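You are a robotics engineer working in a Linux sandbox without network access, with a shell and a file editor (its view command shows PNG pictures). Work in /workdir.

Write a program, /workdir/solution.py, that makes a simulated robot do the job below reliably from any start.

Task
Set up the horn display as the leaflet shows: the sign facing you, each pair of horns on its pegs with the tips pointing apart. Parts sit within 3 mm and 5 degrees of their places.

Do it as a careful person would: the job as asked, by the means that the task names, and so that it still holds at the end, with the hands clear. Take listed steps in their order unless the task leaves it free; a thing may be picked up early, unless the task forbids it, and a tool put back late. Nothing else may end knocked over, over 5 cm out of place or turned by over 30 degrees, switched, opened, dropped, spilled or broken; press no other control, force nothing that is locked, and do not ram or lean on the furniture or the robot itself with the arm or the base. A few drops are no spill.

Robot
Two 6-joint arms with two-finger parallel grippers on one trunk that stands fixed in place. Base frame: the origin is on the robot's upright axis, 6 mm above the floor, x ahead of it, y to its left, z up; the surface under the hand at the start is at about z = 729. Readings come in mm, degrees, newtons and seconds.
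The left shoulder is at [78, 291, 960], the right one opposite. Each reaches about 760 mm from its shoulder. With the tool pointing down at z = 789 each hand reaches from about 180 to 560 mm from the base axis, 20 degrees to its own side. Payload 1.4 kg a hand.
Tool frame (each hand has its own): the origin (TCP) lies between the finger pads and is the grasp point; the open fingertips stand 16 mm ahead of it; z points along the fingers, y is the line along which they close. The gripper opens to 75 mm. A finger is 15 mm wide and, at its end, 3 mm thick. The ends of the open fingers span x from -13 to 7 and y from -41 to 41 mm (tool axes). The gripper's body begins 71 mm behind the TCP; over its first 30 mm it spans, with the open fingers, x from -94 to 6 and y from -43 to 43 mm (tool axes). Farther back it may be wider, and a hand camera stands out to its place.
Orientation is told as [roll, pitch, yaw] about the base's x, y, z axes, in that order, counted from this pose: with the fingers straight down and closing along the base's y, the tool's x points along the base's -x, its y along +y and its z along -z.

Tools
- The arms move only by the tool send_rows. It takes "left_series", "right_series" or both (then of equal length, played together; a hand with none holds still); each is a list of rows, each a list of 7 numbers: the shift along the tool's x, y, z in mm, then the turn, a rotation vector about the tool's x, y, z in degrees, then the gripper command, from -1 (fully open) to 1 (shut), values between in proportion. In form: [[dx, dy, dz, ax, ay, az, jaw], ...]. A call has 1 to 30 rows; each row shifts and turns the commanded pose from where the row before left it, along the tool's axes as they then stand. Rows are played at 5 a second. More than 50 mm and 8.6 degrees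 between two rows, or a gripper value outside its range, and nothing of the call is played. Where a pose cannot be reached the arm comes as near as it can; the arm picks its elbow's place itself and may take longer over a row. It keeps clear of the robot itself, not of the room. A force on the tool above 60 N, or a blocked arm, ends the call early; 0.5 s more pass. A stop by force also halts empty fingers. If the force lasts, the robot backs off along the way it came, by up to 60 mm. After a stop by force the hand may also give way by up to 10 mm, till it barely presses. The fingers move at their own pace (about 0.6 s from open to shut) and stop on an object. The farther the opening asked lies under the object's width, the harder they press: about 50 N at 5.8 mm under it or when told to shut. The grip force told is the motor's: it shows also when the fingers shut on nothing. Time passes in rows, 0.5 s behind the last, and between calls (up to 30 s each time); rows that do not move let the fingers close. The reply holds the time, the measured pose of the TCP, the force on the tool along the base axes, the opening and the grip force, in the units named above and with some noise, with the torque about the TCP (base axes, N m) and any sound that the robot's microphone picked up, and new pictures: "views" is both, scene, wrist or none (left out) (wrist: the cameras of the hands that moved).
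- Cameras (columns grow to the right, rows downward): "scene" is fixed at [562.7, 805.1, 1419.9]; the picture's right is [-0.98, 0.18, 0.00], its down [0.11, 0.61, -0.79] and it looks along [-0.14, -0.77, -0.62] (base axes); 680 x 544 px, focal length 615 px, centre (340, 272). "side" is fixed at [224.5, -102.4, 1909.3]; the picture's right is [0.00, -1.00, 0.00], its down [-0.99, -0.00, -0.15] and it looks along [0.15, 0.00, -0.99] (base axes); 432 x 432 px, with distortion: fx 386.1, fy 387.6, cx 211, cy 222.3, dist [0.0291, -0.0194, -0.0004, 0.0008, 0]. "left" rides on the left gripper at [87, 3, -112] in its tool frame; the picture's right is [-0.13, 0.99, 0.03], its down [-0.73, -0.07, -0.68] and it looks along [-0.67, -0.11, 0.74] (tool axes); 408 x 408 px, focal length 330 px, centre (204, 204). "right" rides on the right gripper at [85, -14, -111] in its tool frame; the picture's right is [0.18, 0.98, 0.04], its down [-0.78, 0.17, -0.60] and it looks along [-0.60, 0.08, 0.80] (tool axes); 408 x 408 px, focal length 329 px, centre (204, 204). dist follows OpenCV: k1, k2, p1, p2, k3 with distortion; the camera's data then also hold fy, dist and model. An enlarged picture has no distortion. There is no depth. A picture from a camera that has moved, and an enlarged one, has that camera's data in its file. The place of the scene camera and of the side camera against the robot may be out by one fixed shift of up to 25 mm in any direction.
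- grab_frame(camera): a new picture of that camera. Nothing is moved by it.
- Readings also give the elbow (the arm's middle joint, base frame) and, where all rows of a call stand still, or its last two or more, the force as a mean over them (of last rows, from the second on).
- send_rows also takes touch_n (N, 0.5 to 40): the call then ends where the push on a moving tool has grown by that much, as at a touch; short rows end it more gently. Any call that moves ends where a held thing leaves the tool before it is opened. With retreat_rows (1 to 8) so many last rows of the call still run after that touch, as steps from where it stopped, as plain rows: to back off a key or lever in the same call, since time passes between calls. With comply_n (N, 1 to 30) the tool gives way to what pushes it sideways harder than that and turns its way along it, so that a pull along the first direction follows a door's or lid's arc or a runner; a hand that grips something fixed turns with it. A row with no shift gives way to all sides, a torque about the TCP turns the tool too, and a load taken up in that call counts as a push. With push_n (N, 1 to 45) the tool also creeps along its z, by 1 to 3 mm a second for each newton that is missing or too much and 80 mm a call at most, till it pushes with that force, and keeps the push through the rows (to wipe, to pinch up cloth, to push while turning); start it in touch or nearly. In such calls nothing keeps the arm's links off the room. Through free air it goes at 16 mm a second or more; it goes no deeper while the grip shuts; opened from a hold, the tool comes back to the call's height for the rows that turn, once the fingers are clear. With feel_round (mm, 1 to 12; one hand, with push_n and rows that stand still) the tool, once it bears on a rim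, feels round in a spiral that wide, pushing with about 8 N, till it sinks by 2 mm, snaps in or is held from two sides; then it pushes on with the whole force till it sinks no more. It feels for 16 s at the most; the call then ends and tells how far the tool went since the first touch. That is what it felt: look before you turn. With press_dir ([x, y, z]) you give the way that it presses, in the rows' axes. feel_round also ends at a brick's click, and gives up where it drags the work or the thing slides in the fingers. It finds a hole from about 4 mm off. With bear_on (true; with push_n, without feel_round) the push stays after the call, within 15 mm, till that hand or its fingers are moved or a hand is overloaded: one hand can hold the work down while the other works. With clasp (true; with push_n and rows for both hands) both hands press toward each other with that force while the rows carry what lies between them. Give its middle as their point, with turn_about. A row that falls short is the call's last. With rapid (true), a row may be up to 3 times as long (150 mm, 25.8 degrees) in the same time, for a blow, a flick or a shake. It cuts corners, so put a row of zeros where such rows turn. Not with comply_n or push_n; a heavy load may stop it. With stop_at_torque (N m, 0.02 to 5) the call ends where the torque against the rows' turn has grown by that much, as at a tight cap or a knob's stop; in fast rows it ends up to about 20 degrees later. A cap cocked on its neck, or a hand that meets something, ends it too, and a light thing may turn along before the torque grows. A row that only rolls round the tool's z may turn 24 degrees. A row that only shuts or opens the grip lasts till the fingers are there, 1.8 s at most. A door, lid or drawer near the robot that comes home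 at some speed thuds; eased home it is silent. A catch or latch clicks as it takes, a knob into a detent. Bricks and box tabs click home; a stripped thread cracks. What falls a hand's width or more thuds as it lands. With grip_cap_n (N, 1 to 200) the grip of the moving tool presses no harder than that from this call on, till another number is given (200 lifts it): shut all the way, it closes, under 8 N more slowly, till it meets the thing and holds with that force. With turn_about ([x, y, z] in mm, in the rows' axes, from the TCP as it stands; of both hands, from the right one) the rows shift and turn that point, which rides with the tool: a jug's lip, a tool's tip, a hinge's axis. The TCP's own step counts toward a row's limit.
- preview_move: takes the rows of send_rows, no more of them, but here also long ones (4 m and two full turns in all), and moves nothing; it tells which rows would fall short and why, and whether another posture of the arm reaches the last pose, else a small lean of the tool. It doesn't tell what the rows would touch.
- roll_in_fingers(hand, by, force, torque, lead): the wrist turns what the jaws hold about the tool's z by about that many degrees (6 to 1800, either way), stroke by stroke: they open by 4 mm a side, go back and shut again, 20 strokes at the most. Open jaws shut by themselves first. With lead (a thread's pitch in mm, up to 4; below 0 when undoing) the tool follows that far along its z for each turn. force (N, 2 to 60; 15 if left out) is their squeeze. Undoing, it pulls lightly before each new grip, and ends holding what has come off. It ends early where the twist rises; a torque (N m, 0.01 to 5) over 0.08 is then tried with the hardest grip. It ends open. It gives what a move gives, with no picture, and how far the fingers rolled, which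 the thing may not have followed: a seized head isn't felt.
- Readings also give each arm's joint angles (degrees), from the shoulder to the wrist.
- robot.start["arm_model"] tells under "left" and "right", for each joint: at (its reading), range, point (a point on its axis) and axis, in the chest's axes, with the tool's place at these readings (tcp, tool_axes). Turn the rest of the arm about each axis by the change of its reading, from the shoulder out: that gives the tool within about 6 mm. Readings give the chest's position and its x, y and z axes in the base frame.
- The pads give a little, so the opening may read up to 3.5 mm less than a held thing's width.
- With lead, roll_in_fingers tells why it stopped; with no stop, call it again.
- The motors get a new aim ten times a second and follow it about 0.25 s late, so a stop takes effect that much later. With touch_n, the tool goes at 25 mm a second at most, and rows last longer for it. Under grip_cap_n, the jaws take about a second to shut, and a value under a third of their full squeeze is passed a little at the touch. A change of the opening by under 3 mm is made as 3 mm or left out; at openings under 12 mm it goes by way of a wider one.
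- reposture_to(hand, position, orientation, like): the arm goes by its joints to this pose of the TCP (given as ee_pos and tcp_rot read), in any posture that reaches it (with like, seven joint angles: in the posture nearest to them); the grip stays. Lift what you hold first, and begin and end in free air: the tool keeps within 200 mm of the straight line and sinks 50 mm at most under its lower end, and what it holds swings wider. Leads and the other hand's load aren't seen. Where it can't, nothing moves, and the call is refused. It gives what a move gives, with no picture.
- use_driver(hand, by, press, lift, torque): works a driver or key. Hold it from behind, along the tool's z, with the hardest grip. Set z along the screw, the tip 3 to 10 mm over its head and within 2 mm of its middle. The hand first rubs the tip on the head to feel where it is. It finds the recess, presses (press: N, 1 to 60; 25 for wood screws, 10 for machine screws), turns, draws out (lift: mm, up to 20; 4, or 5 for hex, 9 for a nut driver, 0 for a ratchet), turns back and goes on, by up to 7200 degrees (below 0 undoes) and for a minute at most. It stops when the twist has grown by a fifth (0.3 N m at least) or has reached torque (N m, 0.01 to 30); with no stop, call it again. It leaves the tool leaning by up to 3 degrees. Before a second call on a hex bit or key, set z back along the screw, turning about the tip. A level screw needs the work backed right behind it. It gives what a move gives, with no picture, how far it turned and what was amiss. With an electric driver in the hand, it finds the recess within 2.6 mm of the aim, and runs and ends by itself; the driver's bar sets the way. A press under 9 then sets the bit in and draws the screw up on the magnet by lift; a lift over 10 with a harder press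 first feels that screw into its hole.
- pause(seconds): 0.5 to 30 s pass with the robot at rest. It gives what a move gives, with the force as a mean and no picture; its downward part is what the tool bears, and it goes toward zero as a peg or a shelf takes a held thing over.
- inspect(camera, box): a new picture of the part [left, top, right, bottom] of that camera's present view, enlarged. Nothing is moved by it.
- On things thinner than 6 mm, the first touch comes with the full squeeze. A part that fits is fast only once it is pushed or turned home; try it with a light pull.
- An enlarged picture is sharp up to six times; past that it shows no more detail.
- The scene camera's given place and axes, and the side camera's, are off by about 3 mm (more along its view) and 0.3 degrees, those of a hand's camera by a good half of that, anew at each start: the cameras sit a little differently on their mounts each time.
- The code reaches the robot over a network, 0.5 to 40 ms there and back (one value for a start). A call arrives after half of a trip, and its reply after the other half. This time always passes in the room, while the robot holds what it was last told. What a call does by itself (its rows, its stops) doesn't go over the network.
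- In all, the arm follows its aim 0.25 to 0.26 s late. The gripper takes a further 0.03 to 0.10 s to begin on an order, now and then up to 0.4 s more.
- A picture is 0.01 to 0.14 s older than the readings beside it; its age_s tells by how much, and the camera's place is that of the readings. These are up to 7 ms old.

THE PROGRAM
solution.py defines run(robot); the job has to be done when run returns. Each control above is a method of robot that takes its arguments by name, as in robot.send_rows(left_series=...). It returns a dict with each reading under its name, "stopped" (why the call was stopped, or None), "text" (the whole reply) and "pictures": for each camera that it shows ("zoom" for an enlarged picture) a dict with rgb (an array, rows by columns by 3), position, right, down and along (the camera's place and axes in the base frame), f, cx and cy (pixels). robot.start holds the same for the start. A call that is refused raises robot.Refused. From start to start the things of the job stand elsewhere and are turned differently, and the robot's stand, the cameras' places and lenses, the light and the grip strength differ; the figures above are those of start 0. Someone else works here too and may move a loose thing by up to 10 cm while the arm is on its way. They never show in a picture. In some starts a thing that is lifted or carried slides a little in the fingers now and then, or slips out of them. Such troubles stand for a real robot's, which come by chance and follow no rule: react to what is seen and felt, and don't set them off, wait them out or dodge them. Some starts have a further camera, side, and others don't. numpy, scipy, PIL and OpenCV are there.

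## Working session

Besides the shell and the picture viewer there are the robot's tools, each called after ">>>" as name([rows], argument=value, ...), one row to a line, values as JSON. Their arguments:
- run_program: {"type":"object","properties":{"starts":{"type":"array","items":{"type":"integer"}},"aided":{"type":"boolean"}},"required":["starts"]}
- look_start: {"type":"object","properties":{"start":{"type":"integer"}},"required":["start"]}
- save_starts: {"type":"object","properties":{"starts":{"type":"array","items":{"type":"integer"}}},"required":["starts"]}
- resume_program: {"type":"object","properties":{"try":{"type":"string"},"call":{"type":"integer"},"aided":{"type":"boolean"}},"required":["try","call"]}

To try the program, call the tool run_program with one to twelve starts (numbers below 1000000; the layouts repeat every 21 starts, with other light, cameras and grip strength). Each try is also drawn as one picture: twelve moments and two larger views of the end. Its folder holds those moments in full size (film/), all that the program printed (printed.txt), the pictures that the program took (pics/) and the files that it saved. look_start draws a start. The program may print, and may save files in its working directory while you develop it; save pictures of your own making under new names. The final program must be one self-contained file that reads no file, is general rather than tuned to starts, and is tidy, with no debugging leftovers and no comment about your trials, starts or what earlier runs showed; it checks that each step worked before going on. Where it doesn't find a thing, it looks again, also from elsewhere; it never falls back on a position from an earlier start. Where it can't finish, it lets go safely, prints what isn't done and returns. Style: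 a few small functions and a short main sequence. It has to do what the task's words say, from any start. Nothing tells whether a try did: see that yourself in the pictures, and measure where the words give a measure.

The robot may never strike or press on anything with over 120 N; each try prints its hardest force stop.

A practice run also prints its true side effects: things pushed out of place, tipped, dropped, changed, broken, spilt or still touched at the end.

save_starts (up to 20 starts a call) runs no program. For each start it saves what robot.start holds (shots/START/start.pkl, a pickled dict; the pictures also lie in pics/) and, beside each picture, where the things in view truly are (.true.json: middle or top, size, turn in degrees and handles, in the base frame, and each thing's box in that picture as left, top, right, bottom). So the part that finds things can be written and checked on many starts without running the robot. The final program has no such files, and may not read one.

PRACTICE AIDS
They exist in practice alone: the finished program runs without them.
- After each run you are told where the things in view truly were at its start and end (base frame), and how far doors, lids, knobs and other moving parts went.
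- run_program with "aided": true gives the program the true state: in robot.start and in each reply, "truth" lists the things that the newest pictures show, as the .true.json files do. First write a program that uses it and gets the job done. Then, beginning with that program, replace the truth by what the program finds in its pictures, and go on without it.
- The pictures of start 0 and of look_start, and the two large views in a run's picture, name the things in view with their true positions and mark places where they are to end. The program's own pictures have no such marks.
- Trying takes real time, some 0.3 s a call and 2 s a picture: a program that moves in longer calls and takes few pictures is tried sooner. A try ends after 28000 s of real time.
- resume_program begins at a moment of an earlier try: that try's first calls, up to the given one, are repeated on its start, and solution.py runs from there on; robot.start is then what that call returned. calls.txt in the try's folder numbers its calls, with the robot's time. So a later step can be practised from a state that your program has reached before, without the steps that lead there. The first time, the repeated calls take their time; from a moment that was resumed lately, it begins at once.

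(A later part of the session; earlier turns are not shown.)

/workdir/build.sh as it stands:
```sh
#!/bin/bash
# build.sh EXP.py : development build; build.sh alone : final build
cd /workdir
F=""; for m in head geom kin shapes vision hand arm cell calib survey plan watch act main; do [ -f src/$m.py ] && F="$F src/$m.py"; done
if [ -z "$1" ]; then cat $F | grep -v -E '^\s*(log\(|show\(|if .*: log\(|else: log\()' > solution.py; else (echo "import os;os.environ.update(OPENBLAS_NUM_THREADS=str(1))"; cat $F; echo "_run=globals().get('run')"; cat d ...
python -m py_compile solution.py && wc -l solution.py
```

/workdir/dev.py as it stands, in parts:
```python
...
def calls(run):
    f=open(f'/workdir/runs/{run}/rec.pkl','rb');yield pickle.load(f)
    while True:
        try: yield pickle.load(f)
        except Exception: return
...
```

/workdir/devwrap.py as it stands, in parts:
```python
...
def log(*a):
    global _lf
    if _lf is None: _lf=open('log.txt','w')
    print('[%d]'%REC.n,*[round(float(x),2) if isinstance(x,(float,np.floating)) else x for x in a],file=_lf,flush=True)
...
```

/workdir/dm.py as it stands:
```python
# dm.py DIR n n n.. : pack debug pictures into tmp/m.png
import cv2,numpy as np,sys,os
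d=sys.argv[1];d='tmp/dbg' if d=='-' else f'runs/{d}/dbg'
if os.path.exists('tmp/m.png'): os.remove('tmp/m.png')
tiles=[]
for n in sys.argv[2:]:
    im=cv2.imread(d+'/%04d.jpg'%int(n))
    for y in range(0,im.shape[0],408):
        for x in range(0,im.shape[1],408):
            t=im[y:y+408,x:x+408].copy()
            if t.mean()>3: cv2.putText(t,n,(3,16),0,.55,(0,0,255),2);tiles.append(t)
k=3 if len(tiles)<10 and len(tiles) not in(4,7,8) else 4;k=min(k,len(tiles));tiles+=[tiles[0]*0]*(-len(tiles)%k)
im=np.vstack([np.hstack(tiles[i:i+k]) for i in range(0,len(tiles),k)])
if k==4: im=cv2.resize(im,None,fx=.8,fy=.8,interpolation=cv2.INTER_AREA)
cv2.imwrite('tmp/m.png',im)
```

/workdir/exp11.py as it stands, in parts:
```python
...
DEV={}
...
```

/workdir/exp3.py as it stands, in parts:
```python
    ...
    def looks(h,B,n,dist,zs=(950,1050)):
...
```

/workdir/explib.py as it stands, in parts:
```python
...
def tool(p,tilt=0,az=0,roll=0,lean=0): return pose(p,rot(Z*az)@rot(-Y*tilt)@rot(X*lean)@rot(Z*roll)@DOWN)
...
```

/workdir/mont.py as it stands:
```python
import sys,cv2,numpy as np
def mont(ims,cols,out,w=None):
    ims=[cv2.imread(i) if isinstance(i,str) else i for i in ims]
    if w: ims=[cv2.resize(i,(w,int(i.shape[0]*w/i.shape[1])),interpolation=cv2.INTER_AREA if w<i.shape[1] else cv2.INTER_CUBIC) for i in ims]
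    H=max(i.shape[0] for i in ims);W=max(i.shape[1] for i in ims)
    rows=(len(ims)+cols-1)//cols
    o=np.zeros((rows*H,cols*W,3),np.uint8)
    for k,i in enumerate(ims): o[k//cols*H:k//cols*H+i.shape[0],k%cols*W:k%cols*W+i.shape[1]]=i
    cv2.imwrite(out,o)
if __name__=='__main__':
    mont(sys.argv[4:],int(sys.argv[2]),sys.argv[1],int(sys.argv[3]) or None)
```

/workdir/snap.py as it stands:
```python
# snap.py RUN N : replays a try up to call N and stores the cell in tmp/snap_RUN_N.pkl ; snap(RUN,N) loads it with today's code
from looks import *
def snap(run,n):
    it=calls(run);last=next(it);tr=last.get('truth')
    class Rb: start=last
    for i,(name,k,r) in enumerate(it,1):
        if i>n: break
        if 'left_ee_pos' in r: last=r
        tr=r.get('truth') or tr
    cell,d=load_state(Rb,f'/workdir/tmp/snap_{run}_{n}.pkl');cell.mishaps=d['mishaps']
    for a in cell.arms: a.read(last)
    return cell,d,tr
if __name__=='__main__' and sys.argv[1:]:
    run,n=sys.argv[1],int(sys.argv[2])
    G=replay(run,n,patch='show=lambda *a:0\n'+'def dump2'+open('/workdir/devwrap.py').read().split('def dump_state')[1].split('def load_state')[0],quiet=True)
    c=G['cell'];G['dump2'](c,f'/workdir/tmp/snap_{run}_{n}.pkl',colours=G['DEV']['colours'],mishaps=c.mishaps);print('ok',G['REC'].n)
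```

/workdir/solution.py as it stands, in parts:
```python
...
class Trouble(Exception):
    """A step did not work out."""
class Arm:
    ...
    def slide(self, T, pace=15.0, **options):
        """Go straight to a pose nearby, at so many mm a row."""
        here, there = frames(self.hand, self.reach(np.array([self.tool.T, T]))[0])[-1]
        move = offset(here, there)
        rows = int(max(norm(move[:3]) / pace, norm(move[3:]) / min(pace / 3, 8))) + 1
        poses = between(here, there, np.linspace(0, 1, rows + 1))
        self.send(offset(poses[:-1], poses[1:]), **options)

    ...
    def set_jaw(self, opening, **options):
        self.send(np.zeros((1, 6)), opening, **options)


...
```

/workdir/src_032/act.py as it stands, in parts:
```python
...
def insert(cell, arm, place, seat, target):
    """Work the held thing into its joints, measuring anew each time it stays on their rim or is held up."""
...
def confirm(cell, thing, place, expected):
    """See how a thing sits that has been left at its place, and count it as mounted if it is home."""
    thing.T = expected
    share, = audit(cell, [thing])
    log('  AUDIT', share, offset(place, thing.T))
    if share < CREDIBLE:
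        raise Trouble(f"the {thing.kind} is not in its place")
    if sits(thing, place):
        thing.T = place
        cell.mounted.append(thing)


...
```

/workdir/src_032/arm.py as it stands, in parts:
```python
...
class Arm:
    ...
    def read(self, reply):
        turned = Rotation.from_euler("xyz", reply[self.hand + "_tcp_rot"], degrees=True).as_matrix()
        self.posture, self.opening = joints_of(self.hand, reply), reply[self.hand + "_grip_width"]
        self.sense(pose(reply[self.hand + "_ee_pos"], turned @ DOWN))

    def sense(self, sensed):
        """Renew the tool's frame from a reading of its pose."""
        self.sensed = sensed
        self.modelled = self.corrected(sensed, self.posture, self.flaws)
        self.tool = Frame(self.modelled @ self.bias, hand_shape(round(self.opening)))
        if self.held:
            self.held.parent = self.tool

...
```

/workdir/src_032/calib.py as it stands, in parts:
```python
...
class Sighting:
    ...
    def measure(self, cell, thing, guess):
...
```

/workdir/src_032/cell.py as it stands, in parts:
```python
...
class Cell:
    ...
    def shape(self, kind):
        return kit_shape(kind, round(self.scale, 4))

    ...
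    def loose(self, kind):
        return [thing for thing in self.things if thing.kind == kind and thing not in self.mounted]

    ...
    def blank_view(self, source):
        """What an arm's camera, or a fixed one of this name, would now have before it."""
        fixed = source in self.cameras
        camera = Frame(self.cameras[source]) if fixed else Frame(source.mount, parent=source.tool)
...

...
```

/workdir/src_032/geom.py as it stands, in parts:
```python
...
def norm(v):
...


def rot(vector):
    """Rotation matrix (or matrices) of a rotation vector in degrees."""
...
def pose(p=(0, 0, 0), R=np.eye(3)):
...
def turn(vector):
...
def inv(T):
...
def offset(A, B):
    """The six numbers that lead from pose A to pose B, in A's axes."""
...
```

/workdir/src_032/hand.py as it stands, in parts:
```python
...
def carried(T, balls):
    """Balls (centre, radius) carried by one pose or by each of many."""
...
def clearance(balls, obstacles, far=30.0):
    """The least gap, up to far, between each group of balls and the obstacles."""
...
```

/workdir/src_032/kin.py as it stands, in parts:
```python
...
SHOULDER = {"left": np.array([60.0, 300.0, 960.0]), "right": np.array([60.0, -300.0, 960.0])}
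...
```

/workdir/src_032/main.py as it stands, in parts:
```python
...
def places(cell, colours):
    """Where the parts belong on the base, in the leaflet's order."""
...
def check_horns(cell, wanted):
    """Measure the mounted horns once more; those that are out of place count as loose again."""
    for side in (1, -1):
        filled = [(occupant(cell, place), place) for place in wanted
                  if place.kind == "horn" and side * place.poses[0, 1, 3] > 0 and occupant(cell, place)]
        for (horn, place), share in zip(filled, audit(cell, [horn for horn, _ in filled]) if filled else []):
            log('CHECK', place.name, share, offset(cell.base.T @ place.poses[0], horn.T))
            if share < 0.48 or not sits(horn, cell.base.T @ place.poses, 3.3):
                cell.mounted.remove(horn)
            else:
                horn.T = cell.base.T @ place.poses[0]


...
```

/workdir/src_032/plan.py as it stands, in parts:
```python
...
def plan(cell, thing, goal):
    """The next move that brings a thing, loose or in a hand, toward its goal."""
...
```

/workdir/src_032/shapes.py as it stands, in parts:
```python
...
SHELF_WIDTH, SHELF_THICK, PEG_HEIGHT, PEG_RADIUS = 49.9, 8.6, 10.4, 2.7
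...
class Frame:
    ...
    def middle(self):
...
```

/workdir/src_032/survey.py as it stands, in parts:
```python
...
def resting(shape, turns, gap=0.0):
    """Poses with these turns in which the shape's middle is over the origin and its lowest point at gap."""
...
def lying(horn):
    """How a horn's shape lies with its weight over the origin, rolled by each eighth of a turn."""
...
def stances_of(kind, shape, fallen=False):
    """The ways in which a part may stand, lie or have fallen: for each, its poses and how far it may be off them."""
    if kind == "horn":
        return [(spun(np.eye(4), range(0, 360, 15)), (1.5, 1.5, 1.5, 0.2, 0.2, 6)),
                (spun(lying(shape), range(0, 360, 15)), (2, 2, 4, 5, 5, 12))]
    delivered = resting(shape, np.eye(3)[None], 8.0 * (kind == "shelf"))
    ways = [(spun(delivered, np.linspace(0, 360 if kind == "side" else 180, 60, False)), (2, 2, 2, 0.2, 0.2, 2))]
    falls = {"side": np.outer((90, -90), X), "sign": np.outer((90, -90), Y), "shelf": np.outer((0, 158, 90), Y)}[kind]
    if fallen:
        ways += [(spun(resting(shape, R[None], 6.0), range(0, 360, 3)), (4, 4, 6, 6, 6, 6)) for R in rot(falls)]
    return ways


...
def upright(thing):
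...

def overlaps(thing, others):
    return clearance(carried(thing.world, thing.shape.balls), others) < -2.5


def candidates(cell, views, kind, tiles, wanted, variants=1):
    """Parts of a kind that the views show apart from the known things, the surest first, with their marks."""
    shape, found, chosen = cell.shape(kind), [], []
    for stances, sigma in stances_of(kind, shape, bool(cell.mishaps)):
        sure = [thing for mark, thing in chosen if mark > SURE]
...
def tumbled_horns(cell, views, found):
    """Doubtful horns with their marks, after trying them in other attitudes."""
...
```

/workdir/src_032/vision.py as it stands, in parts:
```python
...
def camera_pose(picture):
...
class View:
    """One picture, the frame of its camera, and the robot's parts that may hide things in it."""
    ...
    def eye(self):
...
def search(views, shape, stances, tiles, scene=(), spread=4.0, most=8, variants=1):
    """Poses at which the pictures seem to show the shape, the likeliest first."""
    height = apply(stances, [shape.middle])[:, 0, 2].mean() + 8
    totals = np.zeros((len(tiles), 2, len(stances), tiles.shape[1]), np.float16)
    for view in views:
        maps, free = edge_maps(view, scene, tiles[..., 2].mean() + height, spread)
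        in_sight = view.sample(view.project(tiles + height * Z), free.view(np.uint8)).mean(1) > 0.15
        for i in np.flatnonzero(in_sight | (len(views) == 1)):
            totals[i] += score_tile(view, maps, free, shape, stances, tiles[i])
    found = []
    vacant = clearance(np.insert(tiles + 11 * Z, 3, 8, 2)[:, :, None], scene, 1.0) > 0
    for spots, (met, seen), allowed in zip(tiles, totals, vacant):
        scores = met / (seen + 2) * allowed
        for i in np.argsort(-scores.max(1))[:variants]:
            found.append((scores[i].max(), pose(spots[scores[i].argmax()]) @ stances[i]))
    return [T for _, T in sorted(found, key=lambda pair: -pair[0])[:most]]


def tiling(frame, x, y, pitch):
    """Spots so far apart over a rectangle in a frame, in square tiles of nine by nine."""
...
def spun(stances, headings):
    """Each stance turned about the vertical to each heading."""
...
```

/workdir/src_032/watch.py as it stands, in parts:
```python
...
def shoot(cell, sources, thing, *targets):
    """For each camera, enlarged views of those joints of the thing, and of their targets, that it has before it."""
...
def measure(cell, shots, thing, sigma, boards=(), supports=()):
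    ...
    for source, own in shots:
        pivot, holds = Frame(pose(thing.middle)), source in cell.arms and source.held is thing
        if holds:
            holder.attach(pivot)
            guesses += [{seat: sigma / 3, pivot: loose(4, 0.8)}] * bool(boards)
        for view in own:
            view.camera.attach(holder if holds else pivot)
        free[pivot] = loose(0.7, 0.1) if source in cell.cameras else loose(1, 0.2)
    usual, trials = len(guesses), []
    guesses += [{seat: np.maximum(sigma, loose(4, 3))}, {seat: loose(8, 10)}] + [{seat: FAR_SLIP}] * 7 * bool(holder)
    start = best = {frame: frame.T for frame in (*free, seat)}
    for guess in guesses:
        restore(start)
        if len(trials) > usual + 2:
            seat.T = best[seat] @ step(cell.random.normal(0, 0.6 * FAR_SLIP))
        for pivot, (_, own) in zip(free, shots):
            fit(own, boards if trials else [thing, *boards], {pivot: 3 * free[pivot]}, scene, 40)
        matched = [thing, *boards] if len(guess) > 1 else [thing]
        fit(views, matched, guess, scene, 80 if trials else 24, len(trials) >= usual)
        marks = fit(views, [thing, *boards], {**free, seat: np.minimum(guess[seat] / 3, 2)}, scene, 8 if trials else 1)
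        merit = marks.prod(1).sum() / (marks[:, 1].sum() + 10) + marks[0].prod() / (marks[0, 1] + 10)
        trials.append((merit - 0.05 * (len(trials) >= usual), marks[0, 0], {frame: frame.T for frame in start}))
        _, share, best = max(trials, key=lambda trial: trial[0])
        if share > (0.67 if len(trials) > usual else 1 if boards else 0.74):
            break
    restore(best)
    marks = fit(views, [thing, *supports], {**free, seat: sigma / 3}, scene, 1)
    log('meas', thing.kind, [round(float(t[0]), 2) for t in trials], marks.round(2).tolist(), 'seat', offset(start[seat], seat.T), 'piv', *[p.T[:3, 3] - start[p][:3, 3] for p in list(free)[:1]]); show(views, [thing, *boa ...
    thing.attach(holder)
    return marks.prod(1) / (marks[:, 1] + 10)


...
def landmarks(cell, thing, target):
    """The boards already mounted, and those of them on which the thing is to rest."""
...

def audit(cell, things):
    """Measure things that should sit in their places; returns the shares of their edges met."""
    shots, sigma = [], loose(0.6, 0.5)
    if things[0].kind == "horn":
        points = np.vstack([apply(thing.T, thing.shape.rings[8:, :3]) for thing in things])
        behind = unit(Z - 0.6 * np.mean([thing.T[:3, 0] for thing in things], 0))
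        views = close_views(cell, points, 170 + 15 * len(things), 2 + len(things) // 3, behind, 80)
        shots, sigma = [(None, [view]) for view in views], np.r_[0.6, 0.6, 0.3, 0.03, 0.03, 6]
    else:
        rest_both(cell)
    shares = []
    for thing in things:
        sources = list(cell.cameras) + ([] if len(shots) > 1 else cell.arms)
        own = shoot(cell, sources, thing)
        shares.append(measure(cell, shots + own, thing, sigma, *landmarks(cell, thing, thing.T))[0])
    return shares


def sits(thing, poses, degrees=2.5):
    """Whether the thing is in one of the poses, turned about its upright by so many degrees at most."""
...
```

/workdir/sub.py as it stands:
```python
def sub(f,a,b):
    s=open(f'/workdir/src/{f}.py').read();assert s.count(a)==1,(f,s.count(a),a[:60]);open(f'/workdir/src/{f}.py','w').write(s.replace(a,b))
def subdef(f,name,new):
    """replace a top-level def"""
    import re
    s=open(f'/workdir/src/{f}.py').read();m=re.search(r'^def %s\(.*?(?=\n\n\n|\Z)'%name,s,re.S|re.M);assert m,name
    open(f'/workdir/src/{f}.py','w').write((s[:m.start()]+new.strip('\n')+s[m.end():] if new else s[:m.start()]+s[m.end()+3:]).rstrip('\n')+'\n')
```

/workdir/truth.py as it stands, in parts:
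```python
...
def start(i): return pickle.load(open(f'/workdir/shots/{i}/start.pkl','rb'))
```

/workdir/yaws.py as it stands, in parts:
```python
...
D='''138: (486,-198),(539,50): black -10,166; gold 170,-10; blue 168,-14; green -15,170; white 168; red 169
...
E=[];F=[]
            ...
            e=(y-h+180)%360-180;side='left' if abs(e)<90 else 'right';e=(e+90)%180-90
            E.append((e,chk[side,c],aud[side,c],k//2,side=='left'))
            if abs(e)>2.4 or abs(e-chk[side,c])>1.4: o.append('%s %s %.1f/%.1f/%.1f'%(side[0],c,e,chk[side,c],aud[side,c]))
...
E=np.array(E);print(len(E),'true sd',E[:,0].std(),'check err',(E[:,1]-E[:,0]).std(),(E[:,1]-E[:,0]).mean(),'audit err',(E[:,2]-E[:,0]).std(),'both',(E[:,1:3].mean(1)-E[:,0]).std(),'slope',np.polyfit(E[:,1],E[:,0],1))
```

```bash
cd /workdir && cat looks.py; (timeout 570 python snap.py 032_start138 2101 2>&1 | tail -2) & (timeout 570 python snap.py 032_start138 1521 2>&1 | tail -2); wait
```

```text
# looks(run): the close looks (examine calls) of a try, rebuilt from its record
from cases import *
import re,dev,pickle as _pk
exec('def load_state'+open('/workdir/devwrap.py').read().split('def load_state')[1].split('def ft')[0])
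dev.log=dev.show=lambda *a:0
def looks(run,only=None):
    L={int(l[1:l.index(']')]):l.strip() for l in open(f'/workdir/runs/{run}/log.txt') if 'look_for' in l or 'examined' in l}
    S=sorted(int(re.findall(r'state(\d+)',f)[0]) for f in glob.glob(f'/workdir/runs/{run}/state*.pkl'))
    it=calls(run);last=next(it);pics=[];tr=last.get('truth')
    class Rb: start=last
    n=0
    for name,k,r in it:
        if isinstance(r,str): continue
        n+=1
        if 'time_s' in r and 'left_ee_pos' in r: last=r
        tr=r.get('truth') or tr
        if name=='inspect': pics=pics[-2:]+[(k['camera'],r['pictures']['zoom'],last)]
        if n in L and (not only or n in only) and S:
            s=max([s for s in S if s<=n] or S[:1]);cell,d=load_state(Rb,f'/workdir/runs/{run}/state{s}.pkl');views=[]
            for cam,p,rd_ in pics:
                if cam not in SHOULDER: continue
                for a in cell.arms: a.read(rd_)
                a=cell.arms[cam=='right'];p=dict(p,rgb=cv2.imdecode(p['rgb'],1));a.sense(camera_pose(p)@inv(a.told_mount));b=cell.blank_view(a);views.append(View(p,b.camera,b.screens))
            if len(views)<2: continue
            D=np.array([unit(v.rays(v.size/2)) for v in views]);A=np.eye(3)-D[:,:,None]*D[:,None];point=np.linalg.solve(A.sum(0),np.einsum('ijk,ik->j',A,[v.eye for v in views]))
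            yield n,L[n],cell,views,cell.grounded(point),tr
At the left white horn: something is in the way to the horn.
ok 1521
At the left red horn: the left arm was stopped (stopped in row 14 (left hand): the held thing left the tool; the commanded pose is now the measured one).
ok 2101
```

```bash
cd /workdir && cat >> yaws.py <<'EOF'
sg=np.where(E[:,4],-1,1)
for row in range(3):
  for half in (0,1):
    m=(E[:,3]==row)&(E[:,5]==half)
    print('row from top',row,'half',half,m.sum(),*['%s tip+x: %.2f sd %.2f |'%(n,v[m].mean(),v[m].std()) for n,v in (('true',E[:,0]*sg),('true-check',(E[:,0]-E[:,1])*sg),('true-audit',(E[:,0]-E[:,2])*sg))])
import glob
A=[];B=[]
for f in glob.glob('runs/032*/log.txt')+glob.glob('runs/028*/log.txt'):
    for sec in open(f).read().split('#####')[1:]:
        if 'horn' in sec[:30]:
            m=[float(x.split()[-1]) for x in re.findall(r'AUDIT \S+ \[(.*?)\]',sec)]
            A+=m[:1];B+=m[1:]
A,B=np.array(A),np.array(B);print(len(A),[(t,round((abs(A)>t).mean(),2)) for t in (1.5,1.8,2,2.5)],len(B),np.sort(abs(B)))
EOF
sed -i "s/k\/\/2,side=='left'))/k\/\/2,side=='left',k%2))/" yaws.py; python yaws.py | tail -9
```

```text
row from top 0 half 0 24 true tip+x: 0.04 sd 1.14 | true-check tip+x: -0.25 sd 0.85 | true-audit tip+x: 0.15 sd 0.92 |
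row from top 0 half 1 24 true tip+x: -0.13 sd 1.22 | true-check tip+x: -0.48 sd 1.15 | true-audit tip+x: -0.20 sd 0.87 |
row from top 1 half 0 24 true tip+x: 0.37 sd 1.15 | true-check tip+x: 0.69 sd 0.71 | true-audit tip+x: 0.45 sd 1.13 |
row from top 1 half 1 24 true tip+x: 0.67 sd 1.75 | true-check tip+x: 0.85 sd 0.87 | true-audit tip+x: 0.43 sd 1.22 |
row from top 2 half 0 23 true tip+x: 0.09 sd 1.40 | true-check tip+x: 0.62 sd 0.81 | true-audit tip+x: 0.65 sd 0.86 |
row from top 2 half 1 12 true tip+x: 0.52 sd 1.58 | true-check tip+x: 0.40 sd 1.05 | true-audit tip+x: 0.26 sd 1.37 |
260 [(1.5, np.float64(0.38)), (1.8, np.float64(0.28)), (2, np.float64(0.23)), (2.5, np.float64(0.15))] 48 [0.  0.  0.  0.  0.1 0.2 0.3 0.3 0.3 0.4 0.5 0.5 0.5 0.5 0.5 0.6 0.7 0.7
 0.7 0.7 0.7 0.8 1.  1.1 1.1 1.1 1.2 1.3 1.4 1.5 1.5 1.5 1.5 1.7 1.8 1.9
 1.9 2.  2.3 2.4 2.4 2.5 2.5 2.6 2.9 2.9 3.4 3.7]
```

```bash
cd /workdir && python dm.py 032_start158 1179
```

```text
(no output)
```

View /workdir/tmp/m.png

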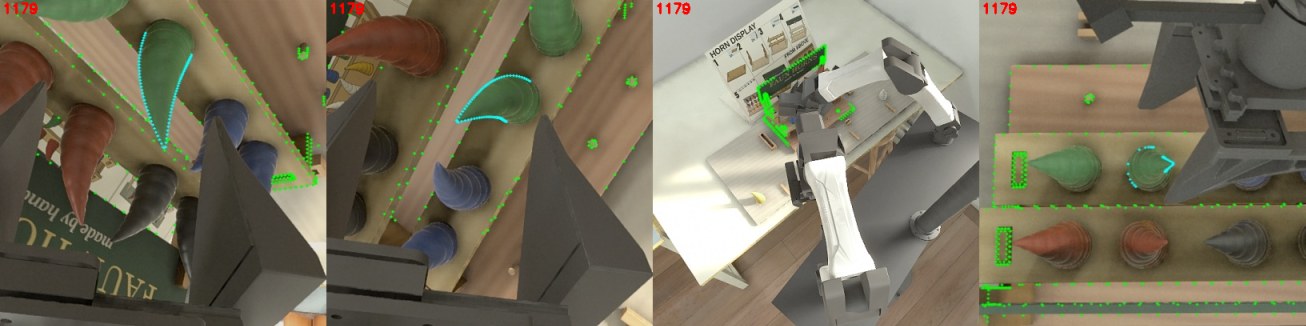

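```bash
cd /workdir && cat > tmp/a.py <<'EOF'
import re,numpy as np
exec(open('yaws.py').read().split("E=[];F=[]")[0])
R=[]
for l in D.split('\n'):
    s,sd,hs=l.split(': ');a,b=map(np.array,eval(sd));h=np.degrees(np.arctan2(*(b-a)[::-1]))-90
    L=open(f'runs/032_start{s}/log.txt').read();chk={(m[0],m[1]):np.array(m[2].split(),float) for m in re.findall(r'CHECK (\w+) (\w+) horn \S+ \[(.*?)\]',L)}
    aud={}
    for sec in L.split('#####')[1:]:
        m=re.findall(r'AUDIT \S+ \[(.*?)\]',sec)
        if m: aud[tuple(sec.split()[:2])]=np.array(m[-1].split(),float)
    for k,c in enumerate(hs.split('; ')):
        c,ys=c.split()
        for y in map(int,ys.split(',')):
            e=(y-h+180)%360-180;side='left' if abs(e)<90 else 'right';e=(e+90)%180-90
            for w,v in enumerate((chk[side,c],aud[side,c])): R.append((w,e-v[5],*v))
R=np.array(R)
for w in (0,1):
    r=R[R[:,0]==w];t=abs(r[:,5:7]).max(1)>0.15
    print(w,t.sum(),'of',len(r),'err tilt-free',r[t,1].std().round(2),'fixed',r[~t,1].std().round(2),abs(r[~t,1]).max().round(1),[(round(a,1),b) for a,b in r[t][:,[1,5]].tolist()])
    print('  regress on y shift',np.polyfit(r[~t,3],r[~t,1],1).round(2),np.corrcoef(r[~t,3],r[~t,1])[0,1].round(2),'mean xyz',r[~t,2:5].mean(0).round(2))
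EOF
python - < tmp/a.py
```

```text
0 11 of 131 err tilt-free 1.21 fixed 1.04 3.7 [(-0.3, 0.1), (-1.4, 0.6), (1.4, -0.5), (0.9, -0.3), (1.4, -0.9), (2.6, -1.2), (-0.9, 0.6), (1.3, -0.9), (0.9, 0.2), (-1.2, 0.4), (0.4, -0.4)]
  regress on y shift [1.28 0.16] 0.47 mean xyz [0.07 0.03 0.3 ]
1 20 of 131 err tilt-free 1.63 fixed 1.0 3.2 [(1.9, -0.4), (-1.9, 1.1), (0.1, 0.3), (-1.8, 1.0), (1.1, -0.7), (-0.9, 0.1), (-2.2, 0.6), (1.7, -0.9), (-1.2, 1.0), (-0.1, 0.5), (0.9, -0.6), (0.9, -0.5), (0.4, 0.4), (1.4, -1.0), (1.8, 0.9), (-3.1, 0.6), (2.9, -0.9), (-1.8, 0.5), (-1.8, 0.9), (-0.8, -0.6)]
  regress on y shift [1.36 0.07] 0.52 mean xyz [0.09 0.04 0.23]
```

```bash
cd /workdir && cat > tmp/a.py <<'EOF'
from sub import *
sub('watch','''    usual, trials = len(guesses), []
''','''    usual, trials, plain = len(guesses), [], not boards or thing.kind == "horn" and not holder
''')
sub('watch','''0.67 if len(trials) > usual else 1 if boards else 0.74''','''0.67 if len(trials) > usual else 0.74 if plain else 1''')
sub('watch','''        own = shoot(cell, sources, thing)
        shares.append(measure(cell, shots + own, thing, sigma, *landmarks(cell, thing, thing.T))[0])
    return shares
''','''        own, seat = shoot(cell, sources, thing), thing.T
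        shares.append(measure(cell, shots + own, thing, sigma, *landmarks(cell, thing, seat))[0])
        if thing.kind == "horn" and sits(thing, seat, 25):
            thing.T = squared_on_peg(thing.T, seat)
    return shares
''')
sub('watch','''def audit(cell, things):''','''def squared_on_peg(T, seat):
    """A horn can hardly lean or shift on its peg; what looks like that from the side is partly a turn."""
    x, y, z, lean, _, angle = offset(seat, T)
    return seat @ pose((x, y, z), rot((angle - 2 * lean + 1.3 * np.clip(y, -1, 1)) * Z))


def audit(cell, things):''')
sub('act','''    if sits(thing, place):
''','''    if sits(thing, place, 2.1 if thing.kind == "horn" else 2.5):
''')
sub('main','place.poses, 3.3)','place.poses, 3.1)')
sub('vision','np.insert(tiles + 11 * Z, 3, 8, 2)','np.insert(tiles + 20 * Z, 3, 8, 2)')
subdef('survey','overlaps','''
def overlaps(thing, others):
    """Whether the thing reaches into others; a horn's foot may have a peg in it."""
    balls = thing.shape.balls
    if thing.kind == "horn" and upright(thing):
        balls = balls[(balls[:, 3] == 0) | (balls[:, 2] - balls[:, 3] > PEG_HEIGHT)]
    return clearance(carried(thing.world, balls), others) < -2.5
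''')
EOF
python - < tmp/a.py && head -20 dev.py | cut -c1-200 && cat > tmp/a.py <<'EOF'
from snap import *
import time
run='032_start138'
for n,l,c0,views,point,tr in looks(run,[1528,2164]):
    cell,d,_=snap(run,1521 if n==1528 else 2101)
    if n==1528:
        print([(t.colour,t.middle.round()) for t in cell.loose('horn')])
        cell.things=[t for t in cell.things if not(t.colour=='white' and norm(t.middle-point)<90)]
    reach=110 if n==1528 else 30
    t=time.time();f=candidates(cell,views,'horn',tiling(pose(point),(-reach,reach),(-reach,reach),3),1,4)[:4]
    print(l[:60],point.round(),[(round(m,2),h.middle.round(),round(h.T[2,2],2)) for m,h in f],time.time()-t)
    f=tumbled_horns(cell,views,f);print('   ',[(round(m,2),h.middle.round(),round(h.T[2,2],2)) for m,h in f])
cv2.imwrite('tmp/m.png',np.hstack([cv2.resize(v.rgb[...,::-1],(408,408)) for v in views]))
EOF
python - < tmp/a.py
```

```text
import os
os.environ['OPENBLAS_NUM_THREADS']='1'
import pickle,json,glob,time,sys
for _f in 'head geom kin shapes vision hand arm cell calib survey plan watch act main'.split():
    if os.path.exists(f'/workdir/src/{_f}.py'): exec(compile(open(f'/workdir/src/{_f}.py').read(),f'/workdir/src/{_f}.py','exec'))
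exec(open('/workdir/explib.py').read())
from mont import mont
from truth import truth,start
cv2.setNumThreads(1)
def load(n): return pickle.load(open(glob.glob(f'/workdir/runs/{n}/log.pkl')[0],'rb'))
def bgr(p): return np.ascontiguousarray(p['rgb'][...,::-1])
def draw(v,things,scene=(),k=1,g=1):
    im=cv2.resize((255*(v.rgb[...,::-1]/255)**g).astype('u1'),None,fx=k,fy=k,interpolation=cv2.INTER_CUBIC)
    for t in things:
        W=t.world;P=apply(W,t.shape.outline(apply(inv(W),v.eye))[:,:3]);P=P[v.sees(P,scene if t in scene else [t,*scene],t)]
        for u in (v.project(P)+.5)*k-.5: cv2.circle(im,tuple(np.round(u*16).astype(int)),16,(255,255,0),-1,cv2.LINE_AA,4)
    return im
class End(BaseException): pass
def calls(run):
    f=open(f'/workdir/runs/{run}/rec.pkl','rb');yield pickle.load(f)
[('red', array([566., 298., 780.])), ('white', array([ 445., -506.,  773.])), ('red', array([536., 166., 781.]))]
[1528] look_for 110 0.47 [ 107.4 -112.5   10.   -69.3   74.5 [408.  56. 749.] [(np.float64(0.73), array([436.,  30., 804.]), np.float64(1.0)), (np.float64(0.35), array([418.,  -6., 802.]), np.float64(1.0)), (np.float64(0.34), array([397.,  42., 781.]), np.float64(1.0))] 0.6335728168487549
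    [(np.float64(0.73), array([436.,  30., 804.]), np.float64(1.0)), (np.float64(0.35), array([418.,  -6., 802.]), np.float64(1.0)), (np.float64(0.34), array([397.,  42., 781.]), np.float64(1.0))]
[2164]   examined 0.41 [396.  58. 749.] [(np.float64(0.38), array([397.,  57., 783.]), np.float64(1.0)), (np.float64(0.36), array([375.,  40., 782.]), np.float64(1.0)), (np.float64(0.26), array([427.,  74., 803.]), np.float64(1.0)), (np.float64(0.26), array([381.,  91., 783.]), np.float64(1.0))] 1.1376290321350098
    [(np.float64(0.38), array([397.,  57., 783.]), np.float64(1.0)), (np.float64(0.36), array([375.,  40., 782.]), np.float64(1.0)), (np.float64(0.34), array([402.,  84., 797.]), np.float64(0.97)), (np.float64(0.26), array([381.,  91., 783.]), np.float64(1.0))]
```

View /workdir/tmp/m.png

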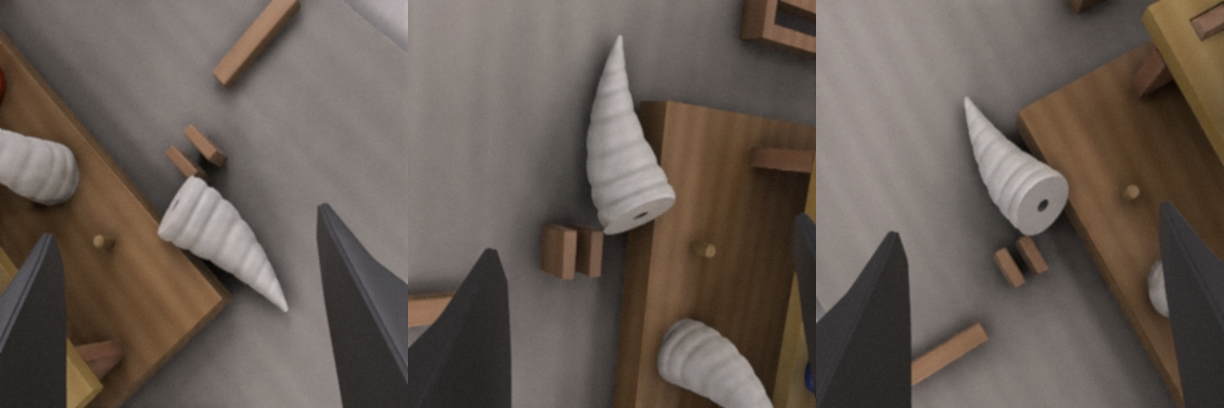

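```bash
cd /workdir && cat > tmp/b.py <<'EOF'
from sub import *
sub('survey','''        return [(spun(np.eye(4), range(0, 360, 15)), (1.5, 1.5, 1.5, 0.2, 0.2, 6)),
                (spun(lying(shape), range(0, 360, 15)), (2, 2, 4, 5, 5, 12))]
''','''        flat = lying(shape)
        ways = [(np.eye(4), (1.5, 1.5, 1.5, 0.2, 0.2, 6)), (flat, (2, 2, 4, 5, 5, 12))]
        if fallen:
            ways += [(resting(shape, rot(tip * Y) @ flat[:, :3, :3]), (4, 4, 4, 8, 8, 15)) for tip in (20, -20, -45)]
        return [(spun(poses, range(0, 360, 15)), sigma) for poses, sigma in ways]
''')
EOF
python - < tmp/b.py; cat >> tmp/a.py <<'EOF'
h=max(f,key=lambda p:p[0])[1];h.colour='white'
it=calls(run);last=next(it);V=[]
for n,(name,k,r) in enumerate(it,1):
    if 'left_ee_pos' in r: last=r
    if n>2151: break
    if n>2101 and name=='inspect' and k['camera'] in SHOULDER:
        for a in cell.arms: a.read(last)
        a=cell.arms[k['camera']=='right'];p=r['pictures']['zoom'];p=dict(p,rgb=cv2.imdecode(p['rgb'],1));a.sense(camera_pose(p)@inv(a.told_mount));b=cell.blank_view(a);V.append(View(p,b.camera,b.screens))
t=time.time();f=candidates(cell,V,'horn',tiling(cell.base.T,(-240,260),(-550,550),4),1)[:4];print('sweep',len(V),[(round(float(m),2),h.middle.round().tolist()) for m,h in f],time.time()-t)
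cell.things.append(h);P=[p for p in places(cell,d['colours']) if p.name=='left white horn'][0];m=plan(cell,h,cell.base.T@P.poses);print(m.how,m.cost)
EOF
python - < tmp/a.py | sed 's/np.float64//g;s/array//g' | cut -c1-260
```

```text
[('red', ([566., 298., 780.])), ('white', ([ 445., -506.,  773.])), ('red', ([536., 166., 781.]))]
[1528] look_for 110 0.47 [ 107.4 -112.5   10.   -69.3   74.5 [408.  56. 749.] [((0.73), ([436.,  30., 804.]), (1.0)), ((0.35), ([418.,  -6., 802.]), (1.0)), ((0.34), ([397.,  42., 781.]), (1.0))] 0.5717430114746094
    [((0.73), ([436.,  30., 804.]), (1.0)), ((0.35), ([418.,  -6., 802.]), (1.0)), ((0.34), ([397.,  42., 781.]), (1.0))]
[2164]   examined 0.41 [396.  58. 749.] [((0.69), ([404.,  82., 761.]), (-0.51)), ((0.36), ([375.,  40., 782.]), (1.0)), ((0.26), ([427.,  74., 803.]), (1.0)), ((0.26), ([381.,  91., 783.]), (1.0))] 1.5161874294281006
    [((0.69), ([404.,  82., 761.]), (-0.51)), ((0.36), ([375.,  40., 782.]), (1.0)), ((0.34), ([402.,  84., 797.]), (0.97)), ((0.26), ([381.,  91., 783.]), (1.0))]
sweep 24 [(0.67, [406.0, 82.0, 759.0]), (0.59, [672.0, -335.0, 749.0]), (0.43, [351.0, 209.0, 772.0]), (0.41, [627.0, 85.0, 757.0])] 11.352944612503052
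set down 20.030266197778225
```

```bash
cd /workdir && cat > tmp/a.py <<'EOF'
from looks import *
import sys
o=[]
for run in sorted(glob.glob('runs/032*'))[int(sys.argv[1])::2]:
    run=run[5:];r=[]
    for n,l,cell,views,point,tr in looks(run):
        if 'look_for' not in l or not re.search('black|red|gold|green|white|blue',l): continue
        reach=int(l.split()[2]);col=l.split()[-2];cell.mishaps=[np.eye(4)]
        cell.things=[t for t in cell.things if not(t in cell.loose('horn') and t.colour==col)]
        f=candidates(cell,views,'horn',tiling(pose(point),(-reach,reach),(-reach,reach),3),3,4)[:3]
        r.append('%s>%s'%(l.split()[3],'/'.join('%.2f'%m for m,h in f[:2])))
    print(run,*r)
EOF
(timeout 560 python - 0 < tmp/a.py) & (timeout 560 python - 1 < tmp/a.py); wait; cat exp12.py | head -30
```

```text
032_start141 0.83>0.83/0.36
032_start146 0.8>0.78/0.26
032_start152 0.84>0.82/0.30 0.82>0.82/0.46
032_start155 0.77>0.76/0.52 0.81>0.81/0.31
032_start158 0.79>0.78/0.40 0.81>0.81/0.35 0.73>0.70/0.37 0.75>0.76/0.33
032_start168 0.81>0.83/0.25 0.83>0.83/0.25 0.83>0.83/0.20 0.8>0.80/0.28 0.8>0.79/0.40 0.77>0.77/0.27 0.8>0.80/0.32
032_start138 0.81>0.81/0.26 0.79>0.79/0.39 0.81>0.81/0.25 0.81>0.81/0.37 0.81>0.81/0.37 0.8>0.79/0.36 0.47>0.73/0.47 0.78>0.78/0.49 0.78>0.79/0.25 0.71>0.71/0.30 0.79>0.79/0.27 0.67>0.71/0.68 0.75>0.74/0.31
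032_start144 0.83>0.82/0.28 0.29>0.29/0.21 0.79>0.79/0.43 0.79>0.80/0.22 0.79>0.79/0.34 0.78>0.77/0.32
032_start149 0.85>0.85/0.34
032_start154 0.79>0.79/0.31 0.73>0.73/0.34
032_start156 0.82>0.82/0.37 0.69>0.69/0.26
032_start161 0.77>0.78/0.38 0.8>0.80/0.27 0.79>0.79/0.29
_survey,_fill,_Cell=survey,fill,Cell
DEV={}
def Cell(robot):
    global cell
    if robot.start.get('time_s',1)>0.5:
        globals()['Cell']=_Cell;cell,d=load_state(robot,open('/workdir/resume.txt').read().split()[0]);DEV['colours']=d['colours'];REC.n=d['n'] if type(REC).__name__!='Replay' else 0
    else: cell=_Cell(robot)
    return cell
def survey(cell):
    if 'colours' not in DEV: DEV['colours']=_survey(cell)
    return DEV['colours']
def fill(cell,P):
    if occupant(cell,P): return
    cell.robot.pause(seconds=0.5);dump_state(cell,'state%d.pkl'%REC.n,colours=DEV['colours']);log('#####',P.name,REC.last['time_s'])
    DEV['k']=DEV.get('k',0)+1
    if DEV['k']>COUNT or _os.path.exists('/workdir/STOP') and type(REC).__name__!='Replay': raise Trouble('dev stop')
    _fill(cell,P)
def main(robot):
    _run(robot)
    if 'colours' in DEV and robot.truth: judge(robot,DEV['colours'])
COUNT=60
_follow=Arm.follow
def follow(self,postures,paces):
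    rng=DEV.setdefault('rng',np.random.default_rng(int(REC.start['left_ee_pos'][0]*10)))
    if self.held and self.held.kind=='horn' and len(postures)>14 and DEV.get('drops',0)<4 and rng.random()<.3:
        DEV['drops']=DEV.get('drops',0)+1;k=int(rng.integers(3,len(postures)+1));_follow(self,postures[:k],paces[:k])
        log('INJECTED DROP',offset(cell.base.T,self.held.world)[:3]);self.set_jaw(self.opening+10);self.set_jaw(0)
        raise Trouble('test drop')
    _follow(self,postures,paces)
Arm.follow=follow
```

```bash
cd /workdir && grep -B7 -A4 'is stuck' runs/032_start138/log.txt | cut -c1-170; grep -B3 -A3 'no room' runs/032_start149/log.txt | cut -c1-150;  grep -B3 -A2 'look_for 20 0.29' runs/032_start144/log.txt | cut -c1-150
```

```text
[245]    ease [10.4 -2.6 -3.9] push [-0.4  0.5  1. ] [0.0, 1.4, 0.7]
[246]    ease [20.7 -5.1 -7.8] push [0.7 0.6 1. ] [-0.3, 0.4, 0.2]
[247]   settle 1 0.46 F[-0.5, 0.7, 0.4] g34.7/0 lag[-1.5  0.6 -0. ]
[249] grip 8.7 8.59 [ 0.2  0.8  0.3 -0.1  0.2 -0.1] F[-0.4, -1.5, 0.4] g8.7/38 lag[-1.5  1.4  0.3]
[250]    ease [ 0.  -0.  10.7] push [-1.9  0.9 -6.9] [5.4, -3.1, -6.6]
[251]    ease [ 0.  -0.  21.3] push [ -4.3   2.2 -10.4] [5.9, -2.9, -8.8]
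[252]    ease [ 0. -0. 32.] push [ -8.8   5.2 -17.3] [5.1, -2.9, -10.1]
[255] TROUBLE the side is stuck
[261] follow_base 0.67 [-11.6   4.6  -0.8  -0.2  -0.1   1.9] 0.17
[267] meas side [0.58, 0.74, 1.39] [[0.74, 734.0]] seat [-17.1   7.5  -6.1  -0.6   2.3  -1.3] piv [-1.6 -1.1  0.6]
[267] == hand over 5.01 left side  [ 54.3  -0.  111.1] [-5.9  0.  -8.1] [0. 0. 0.]
[272] meas side [1.61] [[0.82, 501.0]] seat [ 0. -0.  0.  0. -0. -0.] piv [-1.4 -0.3 -0. ]
[1031]    ease [ 0.  0. 13.] push [-0.5 -0.1 -1. ] [1.4, 0.1, -1.3]
[1032]    ease [ 0.  0. 26.] push [-1.2 -0.5 -1.9] [-0.4, -0.2, -0.8]
[1033] meas horn [1.57] [[0.88, 79.0]] seat [-0.7  0.1 -0.3  0.6 -0.1 -0.1] piv [0. 0. 0.]
[1035] TROUBLE there is no room for the arm
[1037]    ease [ 0.  -0.   7.5] push [ 0.   0.  -3.1] [0.3, 0.4, -0.8]
[1038]    ease [ 0. -0. 15.] push [-0.  -0.1 -2. ] [0.7, -0.2, -0.7]
[1043] follow_base 0.55 [-0.2  0.6  0.6  0.2 -0.7 -0.3] 0.74
[1050]    ease [ 0.   0.  -5.1] push [0.8 0.4 2. ] [-1.0, 0.4, 1.9]
[1051]    ease [ 0.   0.  -6.9] push [0.8 1.3 3.5] [-1.0, -1.2, 4.3]
[1052]   down [-2.2 -1.2  1.1 -0.4  0.5  0.2]
[1060] look_for 20 0.29 [-4.   1.8 -0.6  0.   0.   4.6] green white
[1067] look_for 110 0.79 [-79.4 -85.5   4.8 -60.5  87.6 -66.3] green green
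[1067] == set down 4.22 left horn green [ 4.5 -0.4 23.8] [-5.6  0.5 -8.2] [-0. -0.  0.]
```

```bash
cd /workdir && cat exp11.py > exp14.py && cat >> exp14.py <<'EOF'
_insert,_confirm=insert,confirm
def _rng(): return DEV.setdefault('rng',np.random.default_rng(int(REC.start['left_ee_pos'][0]*10)))
def insert(cell,arm,place,seat,target):
    if arm.held.kind=='horn' and DEV.get('drops',0)<3 and _rng().random()<.27:
        DEV['drops']=DEV.get('drops',0)+1;arm.slide(pose(np.r_[_rng().normal(0,3,2),0])@arm.tool.T,3)
        log('INJECTED DROP',offset(cell.base.T,arm.held.world)[:3]);arm.set_jaw(arm.opening+10);arm.set_jaw(0)
        raise Trouble('test drop')
    _insert(cell,arm,place,seat,target)
def confirm(cell,thing,place,expected):
    if thing.kind=='horn' and DEV.get('pegs',0)<2 and _rng().random()<.2:
        DEV['pegs']=DEV.get('pegs',0)+1;raise Trouble('test peg')
    _confirm(cell,thing,place,expected)
EOF
bash build.sh exp14.py; rm -f runs/032_start{141,144,146,152,154,155,156,161,168}/rec.pkl
```

```text
2729 solution.py
```

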